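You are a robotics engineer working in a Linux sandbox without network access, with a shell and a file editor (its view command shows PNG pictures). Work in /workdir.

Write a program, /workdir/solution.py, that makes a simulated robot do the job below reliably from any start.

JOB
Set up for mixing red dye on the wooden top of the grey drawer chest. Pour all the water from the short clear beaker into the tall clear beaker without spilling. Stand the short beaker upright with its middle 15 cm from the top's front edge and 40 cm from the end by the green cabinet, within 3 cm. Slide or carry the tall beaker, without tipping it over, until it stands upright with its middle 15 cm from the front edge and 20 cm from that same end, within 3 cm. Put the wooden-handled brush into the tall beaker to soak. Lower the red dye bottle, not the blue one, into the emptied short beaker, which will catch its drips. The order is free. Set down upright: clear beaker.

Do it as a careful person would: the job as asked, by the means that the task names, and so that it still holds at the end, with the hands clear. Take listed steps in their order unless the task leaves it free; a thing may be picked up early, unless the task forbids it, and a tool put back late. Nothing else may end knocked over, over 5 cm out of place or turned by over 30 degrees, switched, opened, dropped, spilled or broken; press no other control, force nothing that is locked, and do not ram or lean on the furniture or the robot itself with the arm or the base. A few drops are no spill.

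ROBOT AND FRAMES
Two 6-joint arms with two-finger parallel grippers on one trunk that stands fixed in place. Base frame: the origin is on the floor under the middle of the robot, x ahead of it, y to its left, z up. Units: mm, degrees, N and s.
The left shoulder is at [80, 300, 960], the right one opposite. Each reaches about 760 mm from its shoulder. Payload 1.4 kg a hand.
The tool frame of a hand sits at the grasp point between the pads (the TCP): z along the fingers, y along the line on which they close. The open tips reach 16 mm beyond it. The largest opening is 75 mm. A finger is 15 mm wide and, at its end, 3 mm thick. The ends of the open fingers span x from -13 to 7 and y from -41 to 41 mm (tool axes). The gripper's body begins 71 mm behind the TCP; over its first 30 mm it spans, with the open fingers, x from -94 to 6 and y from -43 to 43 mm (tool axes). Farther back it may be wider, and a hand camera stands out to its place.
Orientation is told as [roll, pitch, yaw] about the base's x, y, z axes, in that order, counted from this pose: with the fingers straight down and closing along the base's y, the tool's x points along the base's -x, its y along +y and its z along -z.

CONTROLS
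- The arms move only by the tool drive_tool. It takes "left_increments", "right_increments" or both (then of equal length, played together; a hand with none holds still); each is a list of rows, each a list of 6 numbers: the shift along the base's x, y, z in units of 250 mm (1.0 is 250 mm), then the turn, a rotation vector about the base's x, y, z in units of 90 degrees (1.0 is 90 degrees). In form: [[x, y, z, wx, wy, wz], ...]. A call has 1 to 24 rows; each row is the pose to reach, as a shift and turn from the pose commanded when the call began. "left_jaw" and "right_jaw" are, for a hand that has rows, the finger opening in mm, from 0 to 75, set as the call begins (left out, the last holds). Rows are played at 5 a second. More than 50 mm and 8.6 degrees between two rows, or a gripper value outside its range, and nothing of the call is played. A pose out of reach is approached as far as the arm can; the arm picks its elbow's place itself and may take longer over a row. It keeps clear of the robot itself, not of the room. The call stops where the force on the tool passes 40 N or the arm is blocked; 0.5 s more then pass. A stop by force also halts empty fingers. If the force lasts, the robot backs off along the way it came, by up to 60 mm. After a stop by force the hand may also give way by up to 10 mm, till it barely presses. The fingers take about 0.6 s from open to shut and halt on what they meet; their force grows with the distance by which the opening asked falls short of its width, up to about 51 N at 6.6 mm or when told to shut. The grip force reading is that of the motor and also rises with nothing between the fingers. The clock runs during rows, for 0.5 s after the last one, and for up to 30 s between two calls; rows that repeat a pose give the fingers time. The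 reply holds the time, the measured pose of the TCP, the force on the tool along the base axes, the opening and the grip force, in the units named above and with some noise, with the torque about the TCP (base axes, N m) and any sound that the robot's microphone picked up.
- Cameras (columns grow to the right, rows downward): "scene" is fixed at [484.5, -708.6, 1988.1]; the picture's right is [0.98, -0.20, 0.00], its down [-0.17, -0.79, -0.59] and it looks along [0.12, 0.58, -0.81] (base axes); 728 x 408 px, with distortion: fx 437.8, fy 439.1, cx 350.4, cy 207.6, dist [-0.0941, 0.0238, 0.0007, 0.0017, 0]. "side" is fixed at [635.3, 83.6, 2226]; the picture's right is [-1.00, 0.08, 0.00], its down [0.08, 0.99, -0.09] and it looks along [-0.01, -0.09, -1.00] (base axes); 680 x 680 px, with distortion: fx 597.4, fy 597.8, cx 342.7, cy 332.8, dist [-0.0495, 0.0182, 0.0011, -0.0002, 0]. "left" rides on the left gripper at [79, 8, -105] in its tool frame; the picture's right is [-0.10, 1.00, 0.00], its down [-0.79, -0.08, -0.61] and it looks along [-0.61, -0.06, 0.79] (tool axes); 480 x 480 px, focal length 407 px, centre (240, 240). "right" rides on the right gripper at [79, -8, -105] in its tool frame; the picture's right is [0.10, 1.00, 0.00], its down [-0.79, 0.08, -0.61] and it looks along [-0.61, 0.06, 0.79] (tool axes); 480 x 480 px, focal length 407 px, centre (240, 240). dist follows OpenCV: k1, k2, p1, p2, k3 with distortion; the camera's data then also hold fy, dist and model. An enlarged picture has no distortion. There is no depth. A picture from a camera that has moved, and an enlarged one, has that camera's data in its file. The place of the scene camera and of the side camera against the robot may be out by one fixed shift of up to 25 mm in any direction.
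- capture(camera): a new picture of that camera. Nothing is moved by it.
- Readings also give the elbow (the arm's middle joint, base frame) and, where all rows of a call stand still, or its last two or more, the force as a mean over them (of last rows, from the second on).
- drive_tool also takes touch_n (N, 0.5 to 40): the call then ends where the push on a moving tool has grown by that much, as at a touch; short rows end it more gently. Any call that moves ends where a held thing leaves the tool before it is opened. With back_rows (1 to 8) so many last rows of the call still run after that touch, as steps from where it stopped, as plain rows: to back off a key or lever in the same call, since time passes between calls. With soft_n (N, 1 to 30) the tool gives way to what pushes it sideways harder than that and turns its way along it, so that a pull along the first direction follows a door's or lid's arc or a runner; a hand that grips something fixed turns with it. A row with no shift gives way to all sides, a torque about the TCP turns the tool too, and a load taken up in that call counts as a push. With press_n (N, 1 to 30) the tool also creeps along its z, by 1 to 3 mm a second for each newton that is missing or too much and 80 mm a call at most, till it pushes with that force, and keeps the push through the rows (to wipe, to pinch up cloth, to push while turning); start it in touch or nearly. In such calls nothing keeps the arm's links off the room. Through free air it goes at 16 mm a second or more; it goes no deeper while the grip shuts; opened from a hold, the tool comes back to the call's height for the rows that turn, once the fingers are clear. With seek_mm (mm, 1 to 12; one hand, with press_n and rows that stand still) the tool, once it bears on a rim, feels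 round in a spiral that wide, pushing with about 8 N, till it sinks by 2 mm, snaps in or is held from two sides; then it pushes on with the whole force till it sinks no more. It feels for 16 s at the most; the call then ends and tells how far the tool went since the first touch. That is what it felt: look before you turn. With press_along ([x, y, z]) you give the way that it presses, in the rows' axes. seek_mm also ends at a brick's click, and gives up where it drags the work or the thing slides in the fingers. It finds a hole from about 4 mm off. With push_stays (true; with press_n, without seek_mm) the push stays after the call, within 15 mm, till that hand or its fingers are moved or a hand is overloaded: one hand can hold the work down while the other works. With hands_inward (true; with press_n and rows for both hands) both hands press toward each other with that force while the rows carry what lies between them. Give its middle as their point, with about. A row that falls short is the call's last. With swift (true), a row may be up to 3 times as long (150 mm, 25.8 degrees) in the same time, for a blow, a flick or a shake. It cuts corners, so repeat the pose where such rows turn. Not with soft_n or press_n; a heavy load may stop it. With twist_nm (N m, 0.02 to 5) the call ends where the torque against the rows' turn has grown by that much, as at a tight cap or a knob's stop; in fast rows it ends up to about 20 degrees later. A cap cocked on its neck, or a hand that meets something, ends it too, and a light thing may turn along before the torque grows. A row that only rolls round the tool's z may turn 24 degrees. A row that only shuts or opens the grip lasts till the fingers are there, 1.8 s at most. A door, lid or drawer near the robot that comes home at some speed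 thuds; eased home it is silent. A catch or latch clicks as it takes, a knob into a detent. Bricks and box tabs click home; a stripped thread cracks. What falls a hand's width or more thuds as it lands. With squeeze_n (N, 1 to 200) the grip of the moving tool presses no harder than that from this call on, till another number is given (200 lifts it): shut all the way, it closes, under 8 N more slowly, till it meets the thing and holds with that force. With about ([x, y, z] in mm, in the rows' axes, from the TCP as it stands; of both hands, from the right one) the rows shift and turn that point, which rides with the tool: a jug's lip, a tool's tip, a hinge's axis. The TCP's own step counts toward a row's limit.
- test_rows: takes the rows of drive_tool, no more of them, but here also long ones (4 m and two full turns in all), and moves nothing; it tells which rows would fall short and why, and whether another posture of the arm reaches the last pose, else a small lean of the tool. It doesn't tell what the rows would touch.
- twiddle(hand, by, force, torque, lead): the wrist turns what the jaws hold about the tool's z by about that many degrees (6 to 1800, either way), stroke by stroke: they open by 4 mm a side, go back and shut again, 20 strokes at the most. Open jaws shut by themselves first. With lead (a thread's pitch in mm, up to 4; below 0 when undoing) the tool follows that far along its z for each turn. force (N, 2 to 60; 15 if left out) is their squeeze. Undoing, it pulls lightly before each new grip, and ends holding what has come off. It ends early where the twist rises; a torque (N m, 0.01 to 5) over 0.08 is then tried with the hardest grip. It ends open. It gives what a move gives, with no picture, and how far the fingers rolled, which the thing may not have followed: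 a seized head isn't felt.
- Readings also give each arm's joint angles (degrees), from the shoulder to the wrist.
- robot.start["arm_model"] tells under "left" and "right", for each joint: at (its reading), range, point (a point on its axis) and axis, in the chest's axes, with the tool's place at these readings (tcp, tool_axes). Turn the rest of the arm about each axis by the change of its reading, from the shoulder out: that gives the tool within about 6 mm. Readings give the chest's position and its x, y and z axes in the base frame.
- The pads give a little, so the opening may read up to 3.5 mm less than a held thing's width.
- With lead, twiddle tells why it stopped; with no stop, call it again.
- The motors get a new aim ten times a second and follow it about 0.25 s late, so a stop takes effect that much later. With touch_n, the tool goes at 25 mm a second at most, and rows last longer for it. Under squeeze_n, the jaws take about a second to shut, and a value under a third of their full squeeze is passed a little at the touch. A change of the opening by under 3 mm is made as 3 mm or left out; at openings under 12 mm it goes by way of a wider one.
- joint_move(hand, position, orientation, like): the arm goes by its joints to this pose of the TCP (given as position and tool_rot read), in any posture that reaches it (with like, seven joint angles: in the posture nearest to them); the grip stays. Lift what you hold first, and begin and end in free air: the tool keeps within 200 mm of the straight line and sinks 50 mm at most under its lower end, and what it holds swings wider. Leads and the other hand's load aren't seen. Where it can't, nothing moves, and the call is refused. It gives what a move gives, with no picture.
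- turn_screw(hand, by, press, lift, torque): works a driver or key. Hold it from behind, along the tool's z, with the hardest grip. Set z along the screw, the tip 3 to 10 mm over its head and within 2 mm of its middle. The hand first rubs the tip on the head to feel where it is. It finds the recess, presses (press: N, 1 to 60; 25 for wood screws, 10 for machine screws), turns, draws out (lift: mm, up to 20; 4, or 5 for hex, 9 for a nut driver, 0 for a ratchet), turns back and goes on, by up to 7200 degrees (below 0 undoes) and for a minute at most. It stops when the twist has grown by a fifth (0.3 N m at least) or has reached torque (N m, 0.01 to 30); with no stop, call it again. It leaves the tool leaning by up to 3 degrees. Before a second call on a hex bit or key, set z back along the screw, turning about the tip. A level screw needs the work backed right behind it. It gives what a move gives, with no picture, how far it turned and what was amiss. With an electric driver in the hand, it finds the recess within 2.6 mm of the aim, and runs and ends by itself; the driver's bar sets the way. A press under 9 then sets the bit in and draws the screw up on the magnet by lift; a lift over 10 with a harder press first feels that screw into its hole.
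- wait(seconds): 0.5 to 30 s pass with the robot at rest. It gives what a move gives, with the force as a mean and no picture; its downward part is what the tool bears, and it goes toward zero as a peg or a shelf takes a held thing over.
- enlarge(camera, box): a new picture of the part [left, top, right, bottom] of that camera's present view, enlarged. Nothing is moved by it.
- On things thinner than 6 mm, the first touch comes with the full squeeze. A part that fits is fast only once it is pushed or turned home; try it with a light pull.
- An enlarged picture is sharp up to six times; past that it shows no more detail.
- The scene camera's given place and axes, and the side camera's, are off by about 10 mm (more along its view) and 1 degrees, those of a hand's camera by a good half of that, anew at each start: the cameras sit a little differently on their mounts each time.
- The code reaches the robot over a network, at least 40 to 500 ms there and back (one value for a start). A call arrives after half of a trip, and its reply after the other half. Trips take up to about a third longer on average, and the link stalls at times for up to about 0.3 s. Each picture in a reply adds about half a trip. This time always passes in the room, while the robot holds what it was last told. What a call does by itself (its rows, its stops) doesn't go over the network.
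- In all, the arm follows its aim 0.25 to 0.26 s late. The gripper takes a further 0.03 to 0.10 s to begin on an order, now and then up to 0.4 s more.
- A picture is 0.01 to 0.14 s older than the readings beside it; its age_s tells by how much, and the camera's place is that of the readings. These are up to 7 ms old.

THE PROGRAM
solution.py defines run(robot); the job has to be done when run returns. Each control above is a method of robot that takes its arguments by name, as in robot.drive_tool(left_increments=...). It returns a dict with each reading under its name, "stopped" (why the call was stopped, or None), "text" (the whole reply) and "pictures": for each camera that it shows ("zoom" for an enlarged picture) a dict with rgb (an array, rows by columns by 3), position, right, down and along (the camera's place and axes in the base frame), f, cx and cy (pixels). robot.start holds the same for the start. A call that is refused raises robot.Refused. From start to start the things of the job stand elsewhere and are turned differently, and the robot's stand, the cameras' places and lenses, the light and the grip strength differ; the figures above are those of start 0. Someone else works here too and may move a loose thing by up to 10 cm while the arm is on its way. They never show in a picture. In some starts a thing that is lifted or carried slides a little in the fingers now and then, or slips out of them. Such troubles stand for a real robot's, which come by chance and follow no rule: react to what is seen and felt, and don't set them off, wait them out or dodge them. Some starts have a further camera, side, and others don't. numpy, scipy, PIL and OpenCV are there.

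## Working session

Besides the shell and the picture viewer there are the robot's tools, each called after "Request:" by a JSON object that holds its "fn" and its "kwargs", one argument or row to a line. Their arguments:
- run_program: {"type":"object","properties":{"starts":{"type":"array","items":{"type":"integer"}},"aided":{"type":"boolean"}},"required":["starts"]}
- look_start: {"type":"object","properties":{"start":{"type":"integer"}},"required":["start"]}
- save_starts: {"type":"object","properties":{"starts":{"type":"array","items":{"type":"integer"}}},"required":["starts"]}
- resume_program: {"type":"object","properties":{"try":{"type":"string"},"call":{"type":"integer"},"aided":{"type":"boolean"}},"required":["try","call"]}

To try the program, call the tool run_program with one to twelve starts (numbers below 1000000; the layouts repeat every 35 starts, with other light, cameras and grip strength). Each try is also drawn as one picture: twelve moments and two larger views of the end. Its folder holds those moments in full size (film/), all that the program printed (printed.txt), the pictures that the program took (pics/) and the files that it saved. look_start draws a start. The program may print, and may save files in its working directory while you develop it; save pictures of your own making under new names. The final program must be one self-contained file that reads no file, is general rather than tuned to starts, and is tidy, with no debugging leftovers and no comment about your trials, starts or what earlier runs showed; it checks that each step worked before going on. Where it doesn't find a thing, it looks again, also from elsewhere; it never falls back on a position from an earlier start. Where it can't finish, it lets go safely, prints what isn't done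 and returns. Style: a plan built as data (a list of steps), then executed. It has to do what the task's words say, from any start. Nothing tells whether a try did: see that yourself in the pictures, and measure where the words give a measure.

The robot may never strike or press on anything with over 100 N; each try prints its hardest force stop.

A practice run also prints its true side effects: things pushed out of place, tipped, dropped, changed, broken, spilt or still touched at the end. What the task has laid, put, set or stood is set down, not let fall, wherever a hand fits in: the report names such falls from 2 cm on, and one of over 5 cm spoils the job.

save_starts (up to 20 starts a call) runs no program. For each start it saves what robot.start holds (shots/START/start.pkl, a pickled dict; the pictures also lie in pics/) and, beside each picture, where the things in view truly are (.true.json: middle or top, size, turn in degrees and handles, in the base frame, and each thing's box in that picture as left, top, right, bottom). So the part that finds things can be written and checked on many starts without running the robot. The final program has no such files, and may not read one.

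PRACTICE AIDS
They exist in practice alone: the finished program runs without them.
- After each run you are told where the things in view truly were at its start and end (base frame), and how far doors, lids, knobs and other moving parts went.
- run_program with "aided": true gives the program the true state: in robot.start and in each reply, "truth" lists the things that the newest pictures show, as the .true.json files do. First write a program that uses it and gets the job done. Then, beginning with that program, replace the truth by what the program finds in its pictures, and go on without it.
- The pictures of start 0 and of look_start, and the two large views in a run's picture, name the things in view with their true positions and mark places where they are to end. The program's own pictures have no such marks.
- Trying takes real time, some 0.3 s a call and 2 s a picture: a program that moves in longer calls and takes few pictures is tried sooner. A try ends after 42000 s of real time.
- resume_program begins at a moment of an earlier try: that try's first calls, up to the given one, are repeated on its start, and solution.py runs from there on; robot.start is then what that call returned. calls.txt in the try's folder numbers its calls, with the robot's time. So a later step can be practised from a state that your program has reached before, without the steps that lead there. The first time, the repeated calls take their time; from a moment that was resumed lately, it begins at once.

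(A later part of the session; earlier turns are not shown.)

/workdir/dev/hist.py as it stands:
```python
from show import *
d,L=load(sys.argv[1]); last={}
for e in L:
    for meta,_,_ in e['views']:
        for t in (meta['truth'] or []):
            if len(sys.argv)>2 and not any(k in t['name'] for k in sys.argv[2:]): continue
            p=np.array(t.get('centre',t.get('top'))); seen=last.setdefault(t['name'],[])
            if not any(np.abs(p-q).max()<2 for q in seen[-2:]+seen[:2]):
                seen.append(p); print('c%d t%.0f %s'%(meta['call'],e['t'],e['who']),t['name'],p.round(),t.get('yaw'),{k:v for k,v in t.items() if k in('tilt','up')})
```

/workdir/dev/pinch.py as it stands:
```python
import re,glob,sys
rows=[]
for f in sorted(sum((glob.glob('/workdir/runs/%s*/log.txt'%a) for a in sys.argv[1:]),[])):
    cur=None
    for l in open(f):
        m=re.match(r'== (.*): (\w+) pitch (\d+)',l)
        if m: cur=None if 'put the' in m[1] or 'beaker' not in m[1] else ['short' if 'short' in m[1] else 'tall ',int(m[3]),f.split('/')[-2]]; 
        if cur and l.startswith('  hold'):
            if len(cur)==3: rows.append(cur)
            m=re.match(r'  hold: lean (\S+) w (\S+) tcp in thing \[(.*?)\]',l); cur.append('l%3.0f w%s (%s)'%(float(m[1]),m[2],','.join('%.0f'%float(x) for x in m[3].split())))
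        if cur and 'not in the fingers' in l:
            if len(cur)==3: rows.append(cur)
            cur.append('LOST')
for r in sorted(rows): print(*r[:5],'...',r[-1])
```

```bash
cd /workdir; cat /tmp/sim.txt | grep -v "^[^[]*\(\[moved\]\)\?[^[]*\[All is done.\]$"; wc -l /tmp/sim.txt; grep -v "^      \|handle" runs/016_start29/log.txt | cut -c1-170 | sed -n 7,100p; cd dev; python3 hist.py 016_start29 rinse
```

```text
 2/1  32s t358 T~r49 Tl43 Sl49 [moved] [no way to put the red bottle into the short beaker] T~l46 Rl75 Tl43 Bl85 [All is done.]
 9/1  20s t275 B~l105 [the left arm finds no free way] Tl76 Sl46 Rl65 Bl105 [All is done.]
 9/2  20s t280 B~l105 [the left arm finds no free way] Tl78 [moved] Sl46 Rl65 Bl95 [All is done.]
10/3  83s t514 T~r49 Sl55 [no way to put the red bottle into the short beaker] [moved] Tl52 Bl95 T~l40 [no way to put the red bottle into the short beaker] Tl43 T~l43 [no way to put the red bottle into the short beaker] Tl43 T~l43 [no way to put the red bottle into the short beaker] Tl43 [Not done: put the red bottle into the short beaker]
105 /tmp/sim.txt
    5 find_top top m 0.86/1.00 [-0.4, -0.3, -0.5, 0.2, -0.2, 0.0]
Plan: stand the tall beaker at its place; pour the water and stand the short beaker at its place; put the red bottle into the short beaker; put the brush into the tall be
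== stand the tall beaker at its place: right pitch 61 cost 29
    16 sight tall beaker m 0.64/0.65 [16.1, 1.3, 5.8, -0.2, -1.4, 0.0]
  realign [14.9  1.4]
== stand the tall beaker at its place: right pitch 64 cost 29
  settle right t38 c19 [667, -240, 1104] err [1, 0, -1, 0, 0, 0] lead [3, 3, -5, 0, 0, 1] w 40.0
    17 sight tall beaker m 0.72/0.28 [3.3, 8.8, 1.4, -0.5, -0.3, -0.0]
  settle right t44 c25 [678, -229, 1074] err [1, 0, -1, 0, 0, 0] lead [0, 2, 4, 0, 0, 0] w 40.0
  set_jaw right t46 c26 [678, -229, 1074] err [1, 0, -1, 0, 0, 0] lead [0, 0, 0, 0, 0, 0] w 5.2
  settle right t48 c27 [675, -229, 1109] err [-2, 0, -1, 0, 1, 0] lead [0, 0, 0, 0, 0, 0] w 5.2
    18 find_load tall beaker m 0.68/0.27 [4.8, -0.4, 7.1, -2.7, 1.0, 2.4]
  hold: lean 3.0 w 5.2 tcp in thing [-11.8  45.2 143.7] err [-2, 0, -1, 0, 1, 0]
    19 find_load tall beaker m 0.72/1.87 [1.0, -8.8, -15.0, -0.2, 0.9, 0.5]
  realign [-2.   8.6]
  load: lean 3.3 sag 14.9
  settle right t64 c35 [486, 176, 1106] err [0, 0, 3, 0, 0, 0] lead [-1, -1, 15, 1, -2, 0] w 5.2
    24 find_load tall beaker m 0.56/0.26 [1.4, -0.4, -0.6, 1.1, -0.3, -0.8]
  hold: lean 1.6 w 5.2 tcp in thing [-11.5  47.2 144. ] err [0, 0, 3, 0, 0, 0]
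    25 find_load tall beaker m 0.65/1.90 [7.6, -0.6, -21.5, -2.1, 0.7, 1.9]
  realign [-8.4 -2. ]
  load: lean 0.6 sag 22.0
  settle right t73 c43 [475, 174, 1117] err [-1, -1, 0, 0, 0, 0] lead [-2, 0, 10, 1, -1, 0] w 5.2
  sink 31->-4 right t82 c51 [476, 176, 1082] err [0, 1, 8, 1, -1, 0] lead [-2, 0, 10, 1, -1, 0] w 5.2
  set_jaw right t84 c52 [476, 176, 1081] err [0, 1, 7, 1, -1, 0] lead [-2, 0, 10, 1, -1, 0] w 40.2
  settle right t86 c53 [471, 171, 1116] err [2, 1, 4, 1, 0, 0] lead [0, 0, 0, 0, 0, 0] w 40.2
== pour the water and stand the short beaker at its place: left pitch 74 cost 53
    40 sight short beaker m 0.67/0.95 [2.9, -15.3, 8.7, 2.0, -3.2, 0.0]
  realign [  1.5 -16.1]
== pour the water and stand the short beaker at its place: left pitch 74 cost 57
  settle left t110 c65 [587, -146, 1049] err [1, 0, -3, 0, 0, 0] lead [-2, -1, -5, 0, 0, 0] w 37.9
    41 sight short beaker m 0.68/0.48 [0.3, 5.5, 6.7, -0.8, -0.4, 0.0]
  settle left t113 c68 [593, -144, 1035] err [0, 1, 0, 0, 0, 0] lead [1, 0, -9, 0, 1, 0] w 37.9
  set_jaw left t115 c69 [594, -144, 1036] err [1, 1, 1, 0, 0, 0] lead [0, 0, 0, 0, 0, 0] w 3.0
  settle left t119 c72 [595, -146, 1068] err [2, -1, -1, 0, 0, 0] lead [2, -3, 45, -4, -5, 0] w 3.0
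    42 find_load short beaker m 0.69/0.56 [-0.4, 7.4, 0.5, -0.4, -3.6, 1.7]
  hold: lean 6.9 w 3.0 tcp in thing [ -8.4 -37.8 103.8] err [2, -1, -1, 0, 0, 0]
    43 find_load short beaker m 0.66/1.88 [-1.1, -5.6, -23.0, -2.4, 4.0, -0.8]
  realign [-2.3  3.3]
  load: lean 3.3 sag 19.6
   !! [76, 124.9] stopped in row 8 (left hand): the held thing left the tool; the commanded pose is now the measured one ['stopped in row 8 (left hand): the held thing le
Setback: stopped in row 8 (left hand): the held thing left the tool; the commanded pose is now the measured one
Plan: set the short beaker aside; pour the water and stand the short beaker at its place; put the red bottle into the short beaker; put the brush into the tall beaker
== set the short beaker aside: left pitch 78 cost 64
Setback: the short beaker is no longer where it stood
Plan: set the short beaker aside; pour the water and stand the short beaker at its place; put the brush into the tall beaker; put the red bottle into the short beaker
== set the short beaker aside: left pitch 78 cost 68
    88 sight short beaker m 0.30/1.00 [15.6, -7.5, 4.7, 2.0, -1.2, 0.0]
Setback: the hand's camera does not see the short beaker where it stood
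Plan: pour the water and stand the short beaker at its place; put the brush into the tall beaker; put the red bottle into the short beaker
== pour the water and stand the short beaker at its place: right pitch 72 cost 53
    104 sight short beaker m 0.26/0.79 [2.2, 8.3, -4.8, -2.1, 0.3, 0.0]
Setback: the hand's camera does not see the short beaker where it stood
Plan: pour the water and stand the short beaker at its place; put the red bottle into the short beaker; put the brush into the tall beaker
== pour the water and stand the short beaker at its place: right pitch 72 cost 55
    120 sight short beaker m 0.46/0.79 [-6.7, 14.9, 1.3, -3.4, -0.9, 0.0]
Setback: the hand's camera does not see the short beaker where it stood
Plan: pour the water and stand the short beaker at its place; put the red bottle into the short beaker; put the brush into the tall beaker
== pour the water and stand the short beaker at its place: right pitch 72 cost 57
    136 sight short beaker m 0.64/0.83 [2.4, 4.2, 11.7, 6.8, 4.8, 0.0]
  realign [4.5 1.2]
== pour the water and stand the short beaker at its place: right pitch 72 cost 58
  settle right t302 c158 [704, -147, 1060] err [0, 1, -4, 0, 0, 0] lead [-1, 1, -4, -1, 0, 0] w 37.2
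    137 sight short beaker m 0.15/0.33 [4.5, -3.2, -1.7, -1.1, 0.5, -0.0]
Setback: the hand's camera does not see the short beaker where it stood
Plan: set the short beaker aside; pour the water and stand the short beaker at its place; put the red bottle into the short beaker; put the brush into the tall beaker
== set the short beaker aside: left pitch 78 cost 61
    158 sight short beaker m 0.35/1.00 [12.2, 2.1, 9.7, 1.4, -0.2, 0.0]
Setback: the hand's camera does not see the short beaker where it stood
Plan: set the short beaker aside; pour the water and stand the short beaker at its place; put the red bottle into the short beaker; put the brush into the tall beaker
== set the short beaker aside: left pitch 78 cost 67
    179 sight short beaker m 0.29/1.00 [-6.6, 7.3, 17.3, -1.1, 0.2, 0.0]
Setback: the hand's camera does not see the short beaker where it stood
Plan: set the short beaker aside; pour the water and stand the short beaker at its place; put the red bottle into the short beaker; put the brush into the tall beaker
== set the short beaker aside: left pitch 78 cost 68
    200 sight short beaker m 0.28/0.91 [12.6, 2.8, 13.7, 1.1, 0.1, 0.0]
Setback: the hand's camera does not see the short beaker where it stood
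Plan: set the short beaker aside; pour the water and stand the short beaker at its place; put the red bottle into the short beaker; put the brush into the tall beaker
== set the short beaker aside: left pitch 78 cost 74
    221 sight short beaker m 0.40/0.70 [11.4, 12.1, 6.0, -0.1, 1.6, 0.0]
Setback: the hand's camera does not see the short beaker where it stood
Plan: set the short beaker aside; pour the water and stand the short beaker at its place; put the brush into the tall beaker; put the red bottle into the short beaker
== set the short beaker aside: left pitch 78 cost 78
    242 sight short beaker m 0.36/0.77 [19.6, 0.5, 0.2, 0.9, -0.5, 0.0]
Setback: the hand's camera does not see the short beaker where it stood
Plan: set the short beaker aside; pour the water and stand the short beaker at its place; put the brush into the tall beaker; put the red bottle into the short beaker
== set the short beaker aside: left pitch 78 cost 82
    263 sight short beaker m 0.36/1.00 [-14.5, 1.4, 18.1, 0.2, -0.1, 0.0]
Setback: the hand's camera does not see the short beaker where it stood
Plan: set the short beaker aside; pour the water and stand the short beaker at its place; put the brush into the tall beaker; put the red bottle into the short beaker
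== set the short beaker aside: left pitch 78 cost 76
    284 sight short beaker m 0.37/0.84 [22.3, 11.6, 0.3, 0.7, 0.7, 0.0]
Setback: the hand's camera does not see the short beaker where it stood
Plan: set the short beaker aside; pour the water and stand the short beaker at its place; put the brush into the tall beaker; put the red bottle into the short beaker
c2 t5 tie_to_fingers rinse beaker [ 629. -130.  970.] -91.0 {'tilt': 0}
c73 t119 find_load rinse beaker [ 630. -124. 1002.] -76.0 {'tilt': 3}
c78 t127 search rinse beaker [ 529. -136.  978.] 19.0 {'tilt': 17}
c79 t127 search rinse beaker [ 536. -134.  978.] 128.0 {'tilt': 17}
c81 t136 search rinse beaker [ 739. -150.  976.] -100.0 {'tilt': 12}
c85 t146 search rinse beaker [ 743. -144.  977.] -111.0 {'tilt': 15}
c86 t146 search rinse beaker [ 743. -140.  978.] -16.0 {'tilt': 16}
c87 t146 search rinse beaker [ 744. -140.  976.] -35.0 {'tilt': 13}
c88 t146 search rinse beaker [ 748. -138.  977.] 26.0 {'tilt': 16}
c91 t154 search rinse beaker [ 734. -135.  977.] 61.0 {'tilt': 16}
c93 t154 search rinse beaker [ 736. -130.  976.] 151.0 {'tilt': 12}
c94 t154 search rinse beaker [ 737. -132.  976.] 148.0 {'tilt': 12}
c97 t162 search rinse beaker [ 744. -130.  976.] -175.0 {'tilt': 12}
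c98 t162 search rinse beaker [ 748. -128.  976.] -109.0 {'tilt': 12}
c99 t162 search rinse beaker [ 743. -132.  978.] 167.0 {'tilt': 16}
c103 t179 confirm rinse beaker [ 727. -155.  976.] 175.0 {'tilt': 13}
c104 t179 confirm rinse beaker [ 724. -157.  976.] -114.0 {'tilt': 12}
c105 t179 search rinse beaker [ 728. -158.  977.] -93.0 {'tilt': 15}
c106 t179 search rinse beaker [ 721. -157.  977.] -18.0 {'tilt': 15}
c108 t190 search rinse beaker [ 728. -160.  977.] 24.0 {'tilt': 13}
c109 t190 search rinse beaker [ 726. -162.  977.] 115.0 {'tilt': 15}
c112 t200 search rinse beaker [ 718. -157.  977.] 31.0 {'tilt': 15}
c113 t200 search rinse beaker [ 718. -165.  977.] 97.0 {'tilt': 13}
c114 t200 search rinse beaker [ 712. -160.  977.] -47.0 {'tilt': 15}
c115 t200 search rinse beaker [ 717. -162.  976.] 32.0 {'tilt': 11}
c118 t207 search rinse beaker [ 714. -161.  976.] 169.0 {'tilt': 13}
c124 t221 confirm rinse beaker [ 712. -161.  978.] -114.0 {'tilt': 17}
c125 t221 confirm rinse beaker [ 716. -169.  978.] -36.0 {'tilt': 16}
c127 t221 search rinse beaker [ 709. -167.  976.] 178.0 {'tilt': 11}
c128 t221 search rinse beaker [ 708. -165.  976.] -112.0 {'tilt': 11}
c130 t233 search rinse beaker [ 710. -161.  976.] 103.0 {'tilt': 12}
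c133 t246 confirm rinse beaker [ 718. -156.  976.] -105.0 {'tilt': 13}
c134 t246 confirm rinse beaker [ 720. -158.  977.] -14.0 {'tilt': 15}
c135 t246 sight rinse beaker [ 711. -159.  977.] -135.0 {'tilt': 14}
c136 t246 search rinse beaker [ 717. -159.  976.] 72.0 {'tilt': 11}
c139 t257 search rinse beaker [ 720. -164.  977.] 29.0 {'tilt': 15}
c140 t257 search rinse beaker [ 713. -162.  977.] 105.0 {'tilt': 16}
c142 t270 confirm rinse beaker [ 717. -161.  977.] 68.0 {'tilt': 14}
c143 t270 confirm rinse beaker [ 722. -159.  977.] 143.0 {'tilt': 14}
c144 t270 sight rinse beaker [ 721. -165.  976.] -11.0 {'tilt': 12}
c146 t270 search rinse beaker [ 719. -162.  977.] -35.0 {'tilt': 15}
c149 t281 search rinse beaker [ 727. -162.  977.] -55.0 {'tilt': 15}
c148 t281 search rinse beaker [ 722. -164.  977.] -138.0 {'tilt': 15}
c151 t293 confirm rinse beaker [ 719. -166.  976.] 122.0 {'tilt': 12}
c153 t293 sight rinse beaker [ 722. -166.  976.] 15.0 {'tilt': 11}
c159 t302 sight rinse beaker [ 722. -168.  976.] 102.0 {'tilt': 12}
c160 t302 search rinse beaker [ 725. -165.  975.] 1.0 {'tilt': 10}
c161 t302 search rinse beaker [ 725. -167.  977.] 87.0 {'tilt': 13}
c163 t311 search rinse beaker [ 669. -142.  974.] 164.0 {'tilt': 8}
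c164 t311 search rinse beaker [ 660. -151.  976.] -132.0 {'tilt': 13}
c167 t321 search rinse beaker [ 670. -145.  977.] 17.0 {'tilt': 14}
c168 t321 search rinse beaker [ 668. -143.  977.] 114.0 {'tilt': 15}
c169 t321 search rinse beaker [ 678. -140.  976.] 33.0 {'tilt': 11}
c170 t321 search rinse beaker [ 676. -147.  977.] -116.0 {'tilt': 15}
c173 t329 search rinse beaker [ 690. -146.  976.] 27.0 {'tilt': 13}
c174 t329 search rinse beaker [ 694. -144.  976.] 93.0 {'tilt': 12}
c175 t329 search rinse beaker [ 693. -147.  977.] -40.0 {'tilt': 14}
c180 t343 confirm rinse beaker [ 694. -142.  977.] 114.0 {'tilt': 15}
c181 t343 sight rinse beaker [ 694. -144.  977.] 17.0 {'tilt': 14}
c182 t343 search rinse beaker [ 697. -147.  976.] -76.0 {'tilt': 12}
c183 t343 search rinse beaker [ 697. -145.  976.] 25.0 {'tilt': 12}
c185 t354 search rinse beaker [ 697. -151.  975.] -131.0 {'tilt': 11}
c189 t365 search rinse beaker [ 704. -153.  976.] -168.0 {'tilt': 12}
c190 t365 search rinse beaker [ 701. -152.  976.] -103.0 {'tilt': 11}
c192 t365 search rinse beaker [ 708. -149.  977.] 42.0 {'tilt': 14}
c195 t373 search rinse beaker [ 706. -155.  977.] 124.0 {'tilt': 15}
c196 t373 search rinse beaker [ 704. -149.  977.] -90.0 {'tilt': 13}
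c197 t373 search rinse beaker [ 709. -152.  977.] -112.0 {'tilt': 14}
c201 t387 confirm rinse beaker [ 706. -155.  977.] -168.0 {'tilt': 15}
c202 t387 confirm rinse beaker [ 699. -155.  977.] -98.0 {'tilt': 14}
c203 t387 sight rinse beaker [ 701. -153.  976.] 91.0 {'tilt': 12}
c204 t387 search rinse beaker [ 706. -152.  978.] 18.0 {'tilt': 16}
c205 t387 search rinse beaker [ 703. -158.  978.] 114.0 {'tilt': 17}
c207 t398 search rinse beaker [ 698. -155.  977.] -9.0 {'tilt': 15}
c208 t398 search rinse beaker [ 704. -151.  977.] 63.0 {'tilt': 14}
c211 t407 search rinse beaker [ 696. -149.  976.] -48.0 {'tilt': 13}
c212 t407 search rinse beaker [ 701. -147.  977.] 25.0 {'tilt': 15}
c213 t407 search rinse beaker [ 698. -152.  976.] -173.0 {'tilt': 11}
c214 t407 search rinse beaker [ 699. -147.  977.] -64.0 {'tilt': 14}
c217 t415 search rinse beaker [ 701. -152.  977.] 113.0 {'tilt': 15}
c218 t415 search rinse beaker [ 695. -153.  977.] -166.0 {'tilt': 15}
c219 t415 search rinse beaker [ 698. -152.  976.] 25.0 {'tilt': 11}
c223 t433 confirm rinse beaker [ 698. -147.  976.] 142.0 {'tilt': 13}
c224 t433 confirm rinse beaker [ 696. -147.  977.] -123.0 {'tilt': 15}
c225 t433 sight rinse beaker [ 696. -145.  977.] 36.0 {'tilt': 15}
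c227 t433 search rinse beaker [ 698. -139.  977.] -44.0 {'tilt': 13}
c226 t433 search rinse beaker [ 696. -147.  977.] -102.0 {'tilt': 14}
c229 t444 search rinse beaker [ 698. -149.  977.] -4.0 {'tilt': 15}
c230 t444 search rinse beaker [ 698. -142.  977.] 66.0 {'tilt': 14}
c233 t454 search rinse beaker [ 693. -145.  977.] -135.0 {'tilt': 14}
c235 t454 search rinse beaker [ 696. -143.  975.] 150.0 {'tilt': 11}
c236 t454 search rinse beaker [ 699. -141.  976.] -57.0 {'tilt': 13}
c239 t462 search rinse beaker [ 699. -148.  977.] 94.0 {'tilt': 13}
c240 t462 search rinse beaker [ 693. -147.  976.] 160.0 {'tilt': 12}
c241 t462 search rinse beaker [ 699. -146.  977.] 128.0 {'tilt': 14}
c245 t481 confirm rinse beaker [ 697. -147.  976.] -170.0 {'tilt': 13}
c246 t481 confirm rinse beaker [ 694. -143.  976.] -107.0 {'tilt': 12}
c247 t481 sight rinse beaker [ 694. -147.  976.] 42.0 {'tilt': 11}
c248 t481 search rinse beaker [ 695. -149.  977.] -14.0 {'tilt': 15}
c249 t481 search rinse beaker [ 692. -144.  977.] 59.0 {'tilt': 14}
c251 t492 search rinse beaker [ 689. -150.  977.] -1.0 {'tilt': 16}
c252 t492 search rinse beaker [ 688. -144.  978.] 84.0 {'tilt': 17}
c255 t502 search rinse beaker [ 692. -146.  977.] 94.0 {'tilt': 14}
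c256 t502 search rinse beaker [ 694. -142.  977.] 163.0 {'tilt': 13}
c258 t502 search rinse beaker [ 695. -145.  975.] 123.0 {'tilt': 10}
c261 t510 search rinse beaker [ 694. -147.  976.] -16.0 {'tilt': 11}
c267 t524 confirm rinse beaker [ 703. -147.  977.] -71.0 {'tilt': 14}
c268 t524 confirm rinse beaker [ 707. -146.  977.] 12.0 {'tilt': 15}
c270 t524 search rinse beaker [ 705. -147.  976.] -124.0 {'tilt': 13}
c271 t524 search rinse beaker [ 701. -147.  977.] -39.0 {'tilt': 15}
c273 t536 search rinse beaker [ 709. -147.  976.] 139.0 {'tilt': 11}
c274 t536 search rinse beaker [ 707. -150.  976.] -164.0 {'tilt': 11}
c277 t546 search rinse beaker [ 700. -148.  977.] 130.0 {'tilt': 15}
c278 t546 search rinse beaker [ 704. -153.  977.] -156.0 {'tilt': 15}
c283 t554 search rinse beaker [ 701. -144.  976.] -34.0 {'tilt': 12}
c284 t554 search rinse beaker [ 703. -147.  976.] 32.0 {'tilt': 11}
c285 t554 search rinse beaker [ 700. -148.  976.] -10.0 {'tilt': 12}
c289 t568 confirm rinse beaker [ 697. -150.  978.] -62.0 {'tilt': 16}
c290 t568 confirm rinse beaker [ 706. -146.  977.] 1.0 {'tilt': 15}
c291 t568 sight rinse beaker [ 705. -153.  977.] 168.0 {'tilt': 14}
c292 t568 search rinse beaker [ 704. -148.  976.] -1.0 {'tilt': 11}
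c293 t568 search rinse beaker [ 704. -150.  975.] 67.0 {'tilt': 11}
c295 t578 search rinse beaker [ 707. -145.  975.] 63.0 {'tilt': 10}
c296 t578 search rinse beaker [ 708. -147.  977.] 150.0 {'tilt': 13}
c300 t588 search rinse beaker [ 709. -149.  976.] 113.0 {'tilt': 11}
c302 t588 search rinse beaker [ 701. -147.  978.] 125.0 {'tilt': 17}
c305 t596 search rinse beaker [ 703. -149.  976.] -163.0 {'tilt': 11}
c306 t596 search rinse beaker [ 702. -147.  976.] -95.0 {'tilt': 11}
c307 t596 search rinse beaker [ 700. -149.  976.] 148.0 {'tilt': 12}
c311 t610 confirm rinse beaker [ 700. -151.  977.] 69.0 {'tilt': 15}
c312 t610 confirm rinse beaker [ 696. -146.  976.] 134.0 {'tilt': 13}
c313 t610 sight rinse beaker [ 699. -140.  976.] -43.0 {'tilt': 12}
c314 t610 search rinse beaker [ 701. -143.  975.] 169.0 {'tilt': 10}
c315 t610 search rinse beaker [ 702. -146.  976.] -112.0 {'tilt': 13}
c317 t621 search rinse beaker [ 695. -145.  977.] -136.0 {'tilt': 13}
c318 t621 search rinse beaker [ 690. -149.  977.] -74.0 {'tilt': 13}
c321 t631 search rinse beaker [ 690. -138.  976.] -145.0 {'tilt': 12}
c322 t631 search rinse beaker [ 692. -144.  976.] -91.0 {'tilt': 11}
c324 t631 search rinse beaker [ 692. -146.  977.] -29.0 {'tilt': 15}
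c327 t638 search rinse beaker [ 688. -143.  976.] 58.0 {'tilt': 12}
c328 t638 search rinse beaker [ 689. -139.  977.] 138.0 {'tilt': 14}
c333 t658 confirm rinse beaker [ 691. -145.  977.] -164.0 {'tilt': 15}
c334 t658 confirm rinse beaker [ 697. -142.  977.] -100.0 {'tilt': 15}
c336 t658 search rinse beaker [ 695. -142.  976.] 0.0 {'tilt': 11}
c337 t658 search rinse beaker [ 696. -145.  977.] 82.0 {'tilt': 13}
c339 t669 search rinse beaker [ 692. -144.  976.] 98.0 {'tilt': 12}
c340 t669 search rinse beaker [ 689. -148.  976.] 160.0 {'tilt': 12}
c343 t679 search rinse beaker [ 687. -145.  975.] -130.0 {'tilt': 10}
c344 t679 search rinse beaker [ 685. -145.  976.] -43.0 {'tilt': 13}
c345 t679 search rinse beaker [ 688. -146.  977.] -136.0 {'tilt': 13}
c346 t679 search rinse beaker [ 686. -140.  977.] -1.0 {'tilt': 13}
c349 t687 search rinse beaker [ 689. -137.  977.] 130.0 {'tilt': 15}
c350 t687 search rinse beaker [ 691. -143.  977.] -147.0 {'tilt': 15}
c351 t687 search rinse beaker [ 688. -143.  976.] 100.0 {'tilt': 11}
```

View /workdir/runs/016_start29/film.png

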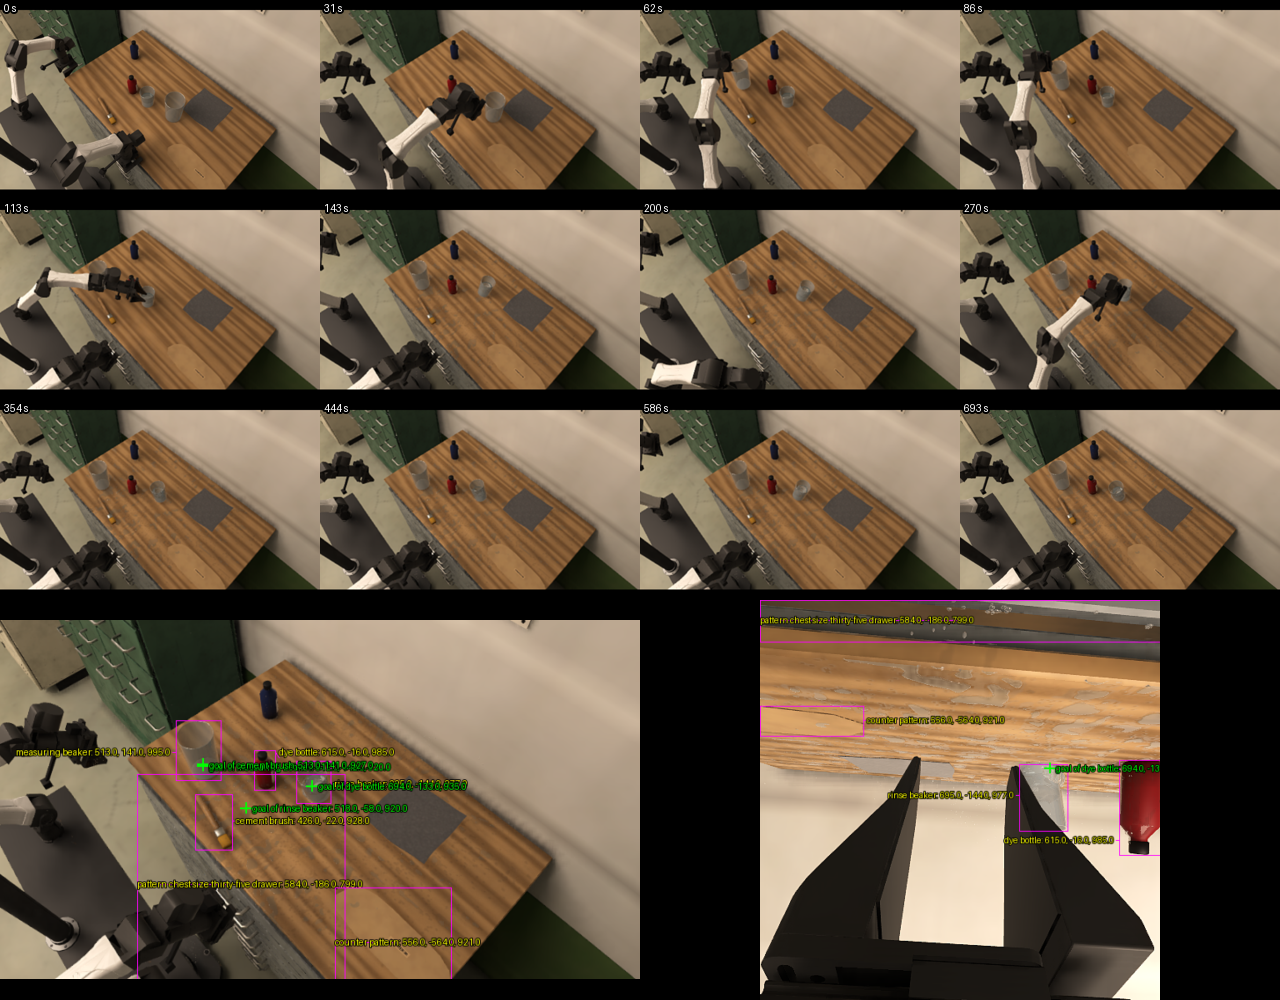

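```bash
cd /workdir; ls -la --time-style=full-iso solution.py runs/016*/log.txt | cut -c30-; for s in 5 9; do grep -v "^      \|handle" runs/016_start$s/log.txt | cut -c1-150 | grep -B8 -A20 "fingers missed"; done; python3 dev/pinch.py 016; grep -h "sink\|load:" runs/016*/log.txt | cut -c1-120
```

```text
1 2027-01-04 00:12:45.137058957 +0000 runs/016_start27/log.txt
4 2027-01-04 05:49:54.141912182 +0000 runs/016_start29/log.txt
6 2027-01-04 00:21:04.697080027 +0000 runs/016_start5/log.txt
6 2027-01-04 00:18:42.977265006 +0000 runs/016_start9/log.txt
0 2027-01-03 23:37:58.116970930 +0000 solution.py
== stand the tall beaker at its place: left pitch 70 cost 28
    49 sight tall beaker m 0.74/0.61 [5.2, -16.4, 10.0, -2.0, -0.9, 0.0]
  realign [  4.5 -14.6]
== stand the tall beaker at its place: left pitch 72 cost 30
  settle left t139 c69 [568, -108, 1104] err [1, 0, -2, 0, 0, 0] lead [2, 2, 0, 0, 0, 1] w 40.0
    50 sight tall beaker m 0.70/0.26 [6.5, -0.2, 4.2, 1.7, 1.4, 0.0]
  settle left t143 c72 [582, -117, 1084] err [1, 0, -1, 0, 0, 0] lead [3, -1, -9, 0, 0, 0] w 40.0
  set_jaw left t145 c73 [584, -118, 1084] err [2, -1, -1, 0, 0, 0] lead [0, 0, 0, 0, 0, 0] w 2.0
Setback: the fingers missed the tall beaker
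  set_jaw left t148 c74 [584, -118, 1085] err [2, -1, 0, 0, 0, 0] lead [0, 0, 0, 0, 0, 0] w 40.0
  settle left t151 c76 [577, -112, 1107] err [1, -1, -4, 0, 0, 0] lead [-3, 2, 9, 0, 0, 0] w 40.0
Plan: stand the tall beaker at its place; pour the water and stand the short beaker at its place; put the red bottle into the short beaker; put the br
== stand the tall beaker at its place: right pitch 64 cost 28
    66 sight tall beaker m 0.74/0.57 [2.9, 10.0, -6.4, -0.4, 1.0, 0.0]
  realign [ 3.8 10.3]
== stand the tall beaker at its place: right pitch 67 cost 31
  settle right t182 c87 [576, -210, 1092] err [1, -1, -1, 0, 0, 0] lead [1, 4, 16, 1, -3, 1] w 40.0
    67 sight tall beaker m 0.79/0.26 [-0.0, 6.2, 4.5, 1.1, -1.1, -0.0]
  settle right t187 c90 [580, -201, 1068] err [0, 0, 0, 0, 0, 0] lead [2, 6, 6, 2, -1, 1] w 40.0
  set_jaw right t189 c91 [581, -201, 1068] err [1, 0, 1, 0, 0, 0] lead [0, 0, 0, 0, 0, 0] w 4.8
  settle right t192 c93 [580, -202, 1102] err [0, 0, -1, 0, 0, 0] lead [2, 0, 11, 0, -1, 0] w 4.8
    68 find_load tall beaker m 0.72/0.28 [-1.5, 1.6, 0.9, 0.6, 3.0, 0.1]
  hold: lean 3.3 w 4.8 tcp in thing [ -8.4 -46.9 150. ] err [0, 0, -1, 0, 0, 0]
    69 find_load tall beaker m 0.74/1.59 [2.2, -1.9, -0.0, 0.9, -1.1, 1.4]
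  realign [-0.9  2.9]
  load: lean 2.9 sag 0.5
  settle right t205 c100 [547, 125, 1108] err [1, 1, -1, 0, 0, 0] lead [-3, 0, 25, 2, -2, 0] w 4.8
    74 find_load tall beaker m 0.45/0.29 [12.9, 13.5, 22.4, 10.9, -7.6, -2.0]
    75 find_load tall beaker m 0.48/0.29 [6.7, 9.3, 16.2, 14.0, -10.3, 0.2]
== stand the tall beaker at its place: left pitch 74 cost 33
    42 sight tall beaker m 0.71/0.46 [8.1, -2.2, -2.7, -1.9, -0.7, 0.0]
  realign [ 7.6 -0.6]
== stand the tall beaker at its place: left pitch 76 cost 35
  settle left t131 c63 [721, 350, 1092] err [-1, 0, 2, 0, 0, 0] lead [0, -7, 9, 0, 1, 2] w 40.1
    43 sight tall beaker m 0.67/0.25 [5.0, -5.0, 5.4, -0.4, 0.9, -0.0]
  settle left t135 c66 [736, 344, 1075] err [0, -1, 1, 0, 0, 0] lead [0, -5, 5, 1, 1, 2] w 40.1
  set_jaw left t137 c67 [737, 345, 1074] err [1, -1, 1, 0, 0, 0] lead [0, 0, 0, 0, 0, 0] w 2.1
Setback: the fingers missed the tall beaker
  set_jaw left t139 c68 [738, 344, 1075] err [1, -2, 1, 0, -1, 0] lead [0, 0, 0, 0, 0, 0] w 40.1
  settle left t143 c70 [729, 344, 1095] err [0, -1, -1, 0, 0, 0] lead [-5, 0, 21, 0, -1, 0] w 40.1
Plan: stand the tall beaker at its place; pour the water and stand the short beaker at its place; put the red bottle into the short beaker; put the br
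== stand the tall beaker at its place: left pitch 76 cost 35
    59 sight tall beaker m 0.72/0.51 [-3.7, 1.4, -4.1, -1.6, 0.9, 0.0]
  realign [-2.9  2.8]
== stand the tall beaker at its place: left pitch 74 cost 33
  settle left t174 c81 [717, 267, 1093] err [0, 2, 0, 0, 0, 0] lead [0, 0, 0, 0, 0, 0] w 40.1
    60 sight tall beaker m 0.64/0.24 [-2.2, -8.3, 0.3, -0.8, 0.3, -0.0]
  settle left t177 c83 [722, 256, 1071] err [0, 1, 0, 0, 0, 0] lead [0, 0, 0, 0, 0, 0] w 40.1
  set_jaw left t179 c84 [723, 256, 1072] err [1, 1, 2, 0, -1, 0] lead [0, 0, 0, 0, 0, 0] w 2.8
  settle left t183 c86 [723, 255, 1105] err [0, 0, 0, 0, 0, 0] lead [0, -1, 14, 0, -1, 0] w 2.8
    61 find_load tall beaker m 0.70/0.26 [-3.8, 5.4, 2.8, 3.0, 1.2, -0.4]
  hold: lean 2.8 w 2.8 tcp in thing [-14.  -46.5 150.7] err [0, 0, 0, 0, 0, 0]
    62 find_load tall beaker m 0.69/1.67 [-1.9, 13.1, -3.2, 1.5, -2.4, -0.2]
  realign [  5.1 -11.1]
  load: lean 2.2 sag 5.4
  settle left t197 c93 [347, 492, 1110] err [1, 0, 0, 0, 0, 0] lead [-2, 2, 15, 1, -2, 0] w 2.8
    67 find_load tall beaker m 0.71/0.26 [1.5, -0.2, -0.8, -2.5, -0.0, 0.4]
  hold: lean 2.5 w 2.8 tcp in thing [-17.2 -47.7 149.5] err [1, 0, 0, 0, 0, 0]
short 43 016_start9 l  1 w7.6 (-2,-34,84) l  0 w7.6 (-3,-34,85) ... l  1 w7.0 (0,-35,84)
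short 52 016_start27 l  2 w7.4 (-4,-37,90) l  1 w7.3 (-5,-37,89) ... l  4 w6.8 (-2,-36,90)
short 58 016_start5 l  0 w6.8 (-3,35,92) l  4 w6.2 (-2,36,94) ... l  7 w4.4 (-4,37,97)
short 74 016_start29 l  7 w3.0 (-8,-38,104) ... l  7 w3.0 (-8,-38,104)
tall  64 016_start29 l  3 w5.2 (-12,45,144) l  2 w5.2 (-12,47,144) ... l  2 w5.2 (-12,47,144)
tall  67 016_start5 l  3 w4.8 (-8,-47,150) l  0 w4.8 (-8,-47,150) ... l  0 w4.8 (-8,-47,150)
tall  70 016_start27 l  2 w2.8 (-12,-49,151) l  3 w2.8 (-13,-50,150) ... l  3 w2.8 (-13,-50,150)
tall  74 016_start9 l  3 w2.8 (-14,-46,151) l  2 w2.8 (-17,-48,150) ... l  2 w2.8 (-17,-48,150)
  load: lean 1.1 sag 8.5
  load: lean 0.6 sag 6.5
  load: lean 29.4 sag 9.5
  load: lean 5.8 sag 7.7
  sink 31->0 right t135 c76 [534, -52, 1016] err [5, 3, 12, 1, -2, 0] lead [0, 3, 8, 2, -1, 0] w 6.8
  load: lean 2.5 sag 4.4
  load: lean 2.3 sag 6.1
  sink 106->-2 left t216 c128 [515, -18, 1049] err [-5, 3, 29, -2, -3, 0] lead [-3, 3, 42, -4, -5, 0] w 25.1
  load: lean 3.3 sag 8.1
  load: lean 1.5 sag 13.7
  sink 31->1 right t280 c167 [538, 137, 1083] err [2, 3, -3, 0, 0, 0] lead [1, 5, 31, 4, -3, 0] w 2.8
  load: lean 89.6 sag 5.9
  load: lean 0.7 sag 17.7
  sink 156->-5 right t368 c221 [499, 161, 1102] err [-5, -6, 28, 2, -2, 0] lead [-2, -7, 24, 2, -2, -1] w 17.1
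  load: lean 3.3 sag 14.9
  load: lean 0.6 sag 22.0
  sink 31->-4 right t82 c51 [476, 176, 1082] err [0, 1, 8, 1, -1, 0] lead [-2, 0, 10, 1, -1, 0] w 5.2
  load: lean 3.3 sag 19.6
  load: lean 91.0 sag 8.5
  load: lean 89.5 sag 2.1
  sink 31->3 right t84 c47 [494, -323, 939] err [2, 2, 16, 0, -2, 0] lead [1, 5, 16, 2, 0, 0] w 16.9
  load: lean 2.9 sag 0.5
  load: lean 1.2 sag 6.4
  sink 31->-3 right t221 c113 [546, 124, 1074] err [0, 2, 10, 1, -1, 0] lead [-2, -1, 23, 2, -2, 0] w 4.8
  load: lean 1.7 sag 10.5
  load: lean 4.1 sag 7.9
  load: lean 30.5 sag 0.0
  load: lean 5.7 sag 10.0
  sink 31->-3 left t352 c181 [550, -11, 1024] err [1, -2, -2, 0, 0, 0] lead [0, -2, 7, -1, 0, 0] w 4.4
  load: lean 1.2 sag 7.5
  load: lean 1.3 sag 9.9
  sink 106->4 left t432 c228 [524, -43, 1056] err [-5, 1, 27, -3, -2, 0] lead [-5, 1, 37, -4, -4, -1] w 24.6
  load: lean 83.6 sag -1.3
  load: lean 3.0 sag 2.3
  sink 156->-4 right t523 c282 [504, 151, 1087] err [-4, -3, 31, 2, -2, 0] lead [0, -5, 26, 1, -1, -2] w 16.9
  load: lean 91.9 sag 5.2
  load: lean 90.0 sag 6.4
  sink 31->1 left t95 c49 [410, 649, 942] err [1, 1, 10, 0, -1, 0] lead [-2, -3, 12, 1, -1, -1] w 17.1
  load: lean 2.2 sag 5.4
  load: lean 0.7 sag 7.7
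  sink 31->-1 left t215 c106 [352, 508, 1075] err [4, 2, 10, 1, -2, 0] lead [-1, 3, 12, 1, -1, 0] w 2.8
  load: lean 1.9 sag 2.8
  load: lean 1.5 sag 4.0
  load: lean 30.6 sag 0.1
  load: lean 2.0 sag 2.3
  sink 31->-1 left t329 c171 [475, 369, 1005] err [4, 1, 11, 0, -2, 0] lead [1, -1, 0, 0, -1, 0] w 6.9
  load: lean 1.5 sag -0.6
  load: lean 2.7 sag -1.0
  sink 106->0 left t406 c215 [475, 405, 1044] err [3, 2, 9, 0, -1, 0] lead [4, 1, 20, 2, -3, 0] w 24.6
  load: lean 91.6 sag 5.8
  load: lean 0.6 sag 0.0
  sink 156->2 left t495 c265 [316, 549, 1091] err [0, 0, 17, 3, -2, 1] lead [-5, 0, 18, 1, -1, 0] w 16.9
```

```bash
cd /workdir; ls; ls src dev; wc -l src/*; cat dev/mk.sh
```

```text
dev
pics
runs
shots
solution.py
src
src_015
start0
v
dev:
base.py
bottle_fit.py
dbg.py
e1.py
e2.py
e3.py
e4.py
ed.py
f1.py
f2.py
feas.py
hist.py
kin0.py
lay.py
lib0.py
log.py
mk.sh
mont.py
ov.py
pinch.py
scenes.pkl
sheet.py
show.py
sim.py
simall.sh
t_brush.py
t_fing.py
t_hold.py
t_rest.py
t_scenes.py
t_soak.py
t_sure.py
t_things.py
t_top.py
t_top2.py
t_wet.py

src:
10_geom.py
20_plan.py
25_route.py
30_view.py
40_arm.py
60_job.py
  306 src/10_geom.py
  302 src/20_plan.py
   49 src/25_route.py
  409 src/30_view.py
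  116 src/40_arm.py
  350 src/60_job.py
 1532 total
#!/bin/bash
# mk.sh -> final; mk.sh dev -> with logging; mk.sh noside -> logging, without the side camera
cd /workdir
case "$1" in
 dev) cat src/[0-9]*.py dev/log.py > solution.py;;
 noside) (cat src/[0-9]*.py; sed 's/NO_SIDE=False/NO_SIDE=True/' dev/log.py) > solution.py;;
 *) cat src/[0-9]*.py > solution.py;;
esac
python3 -c "import ast;ast.parse(open('solution.py').read())"
```

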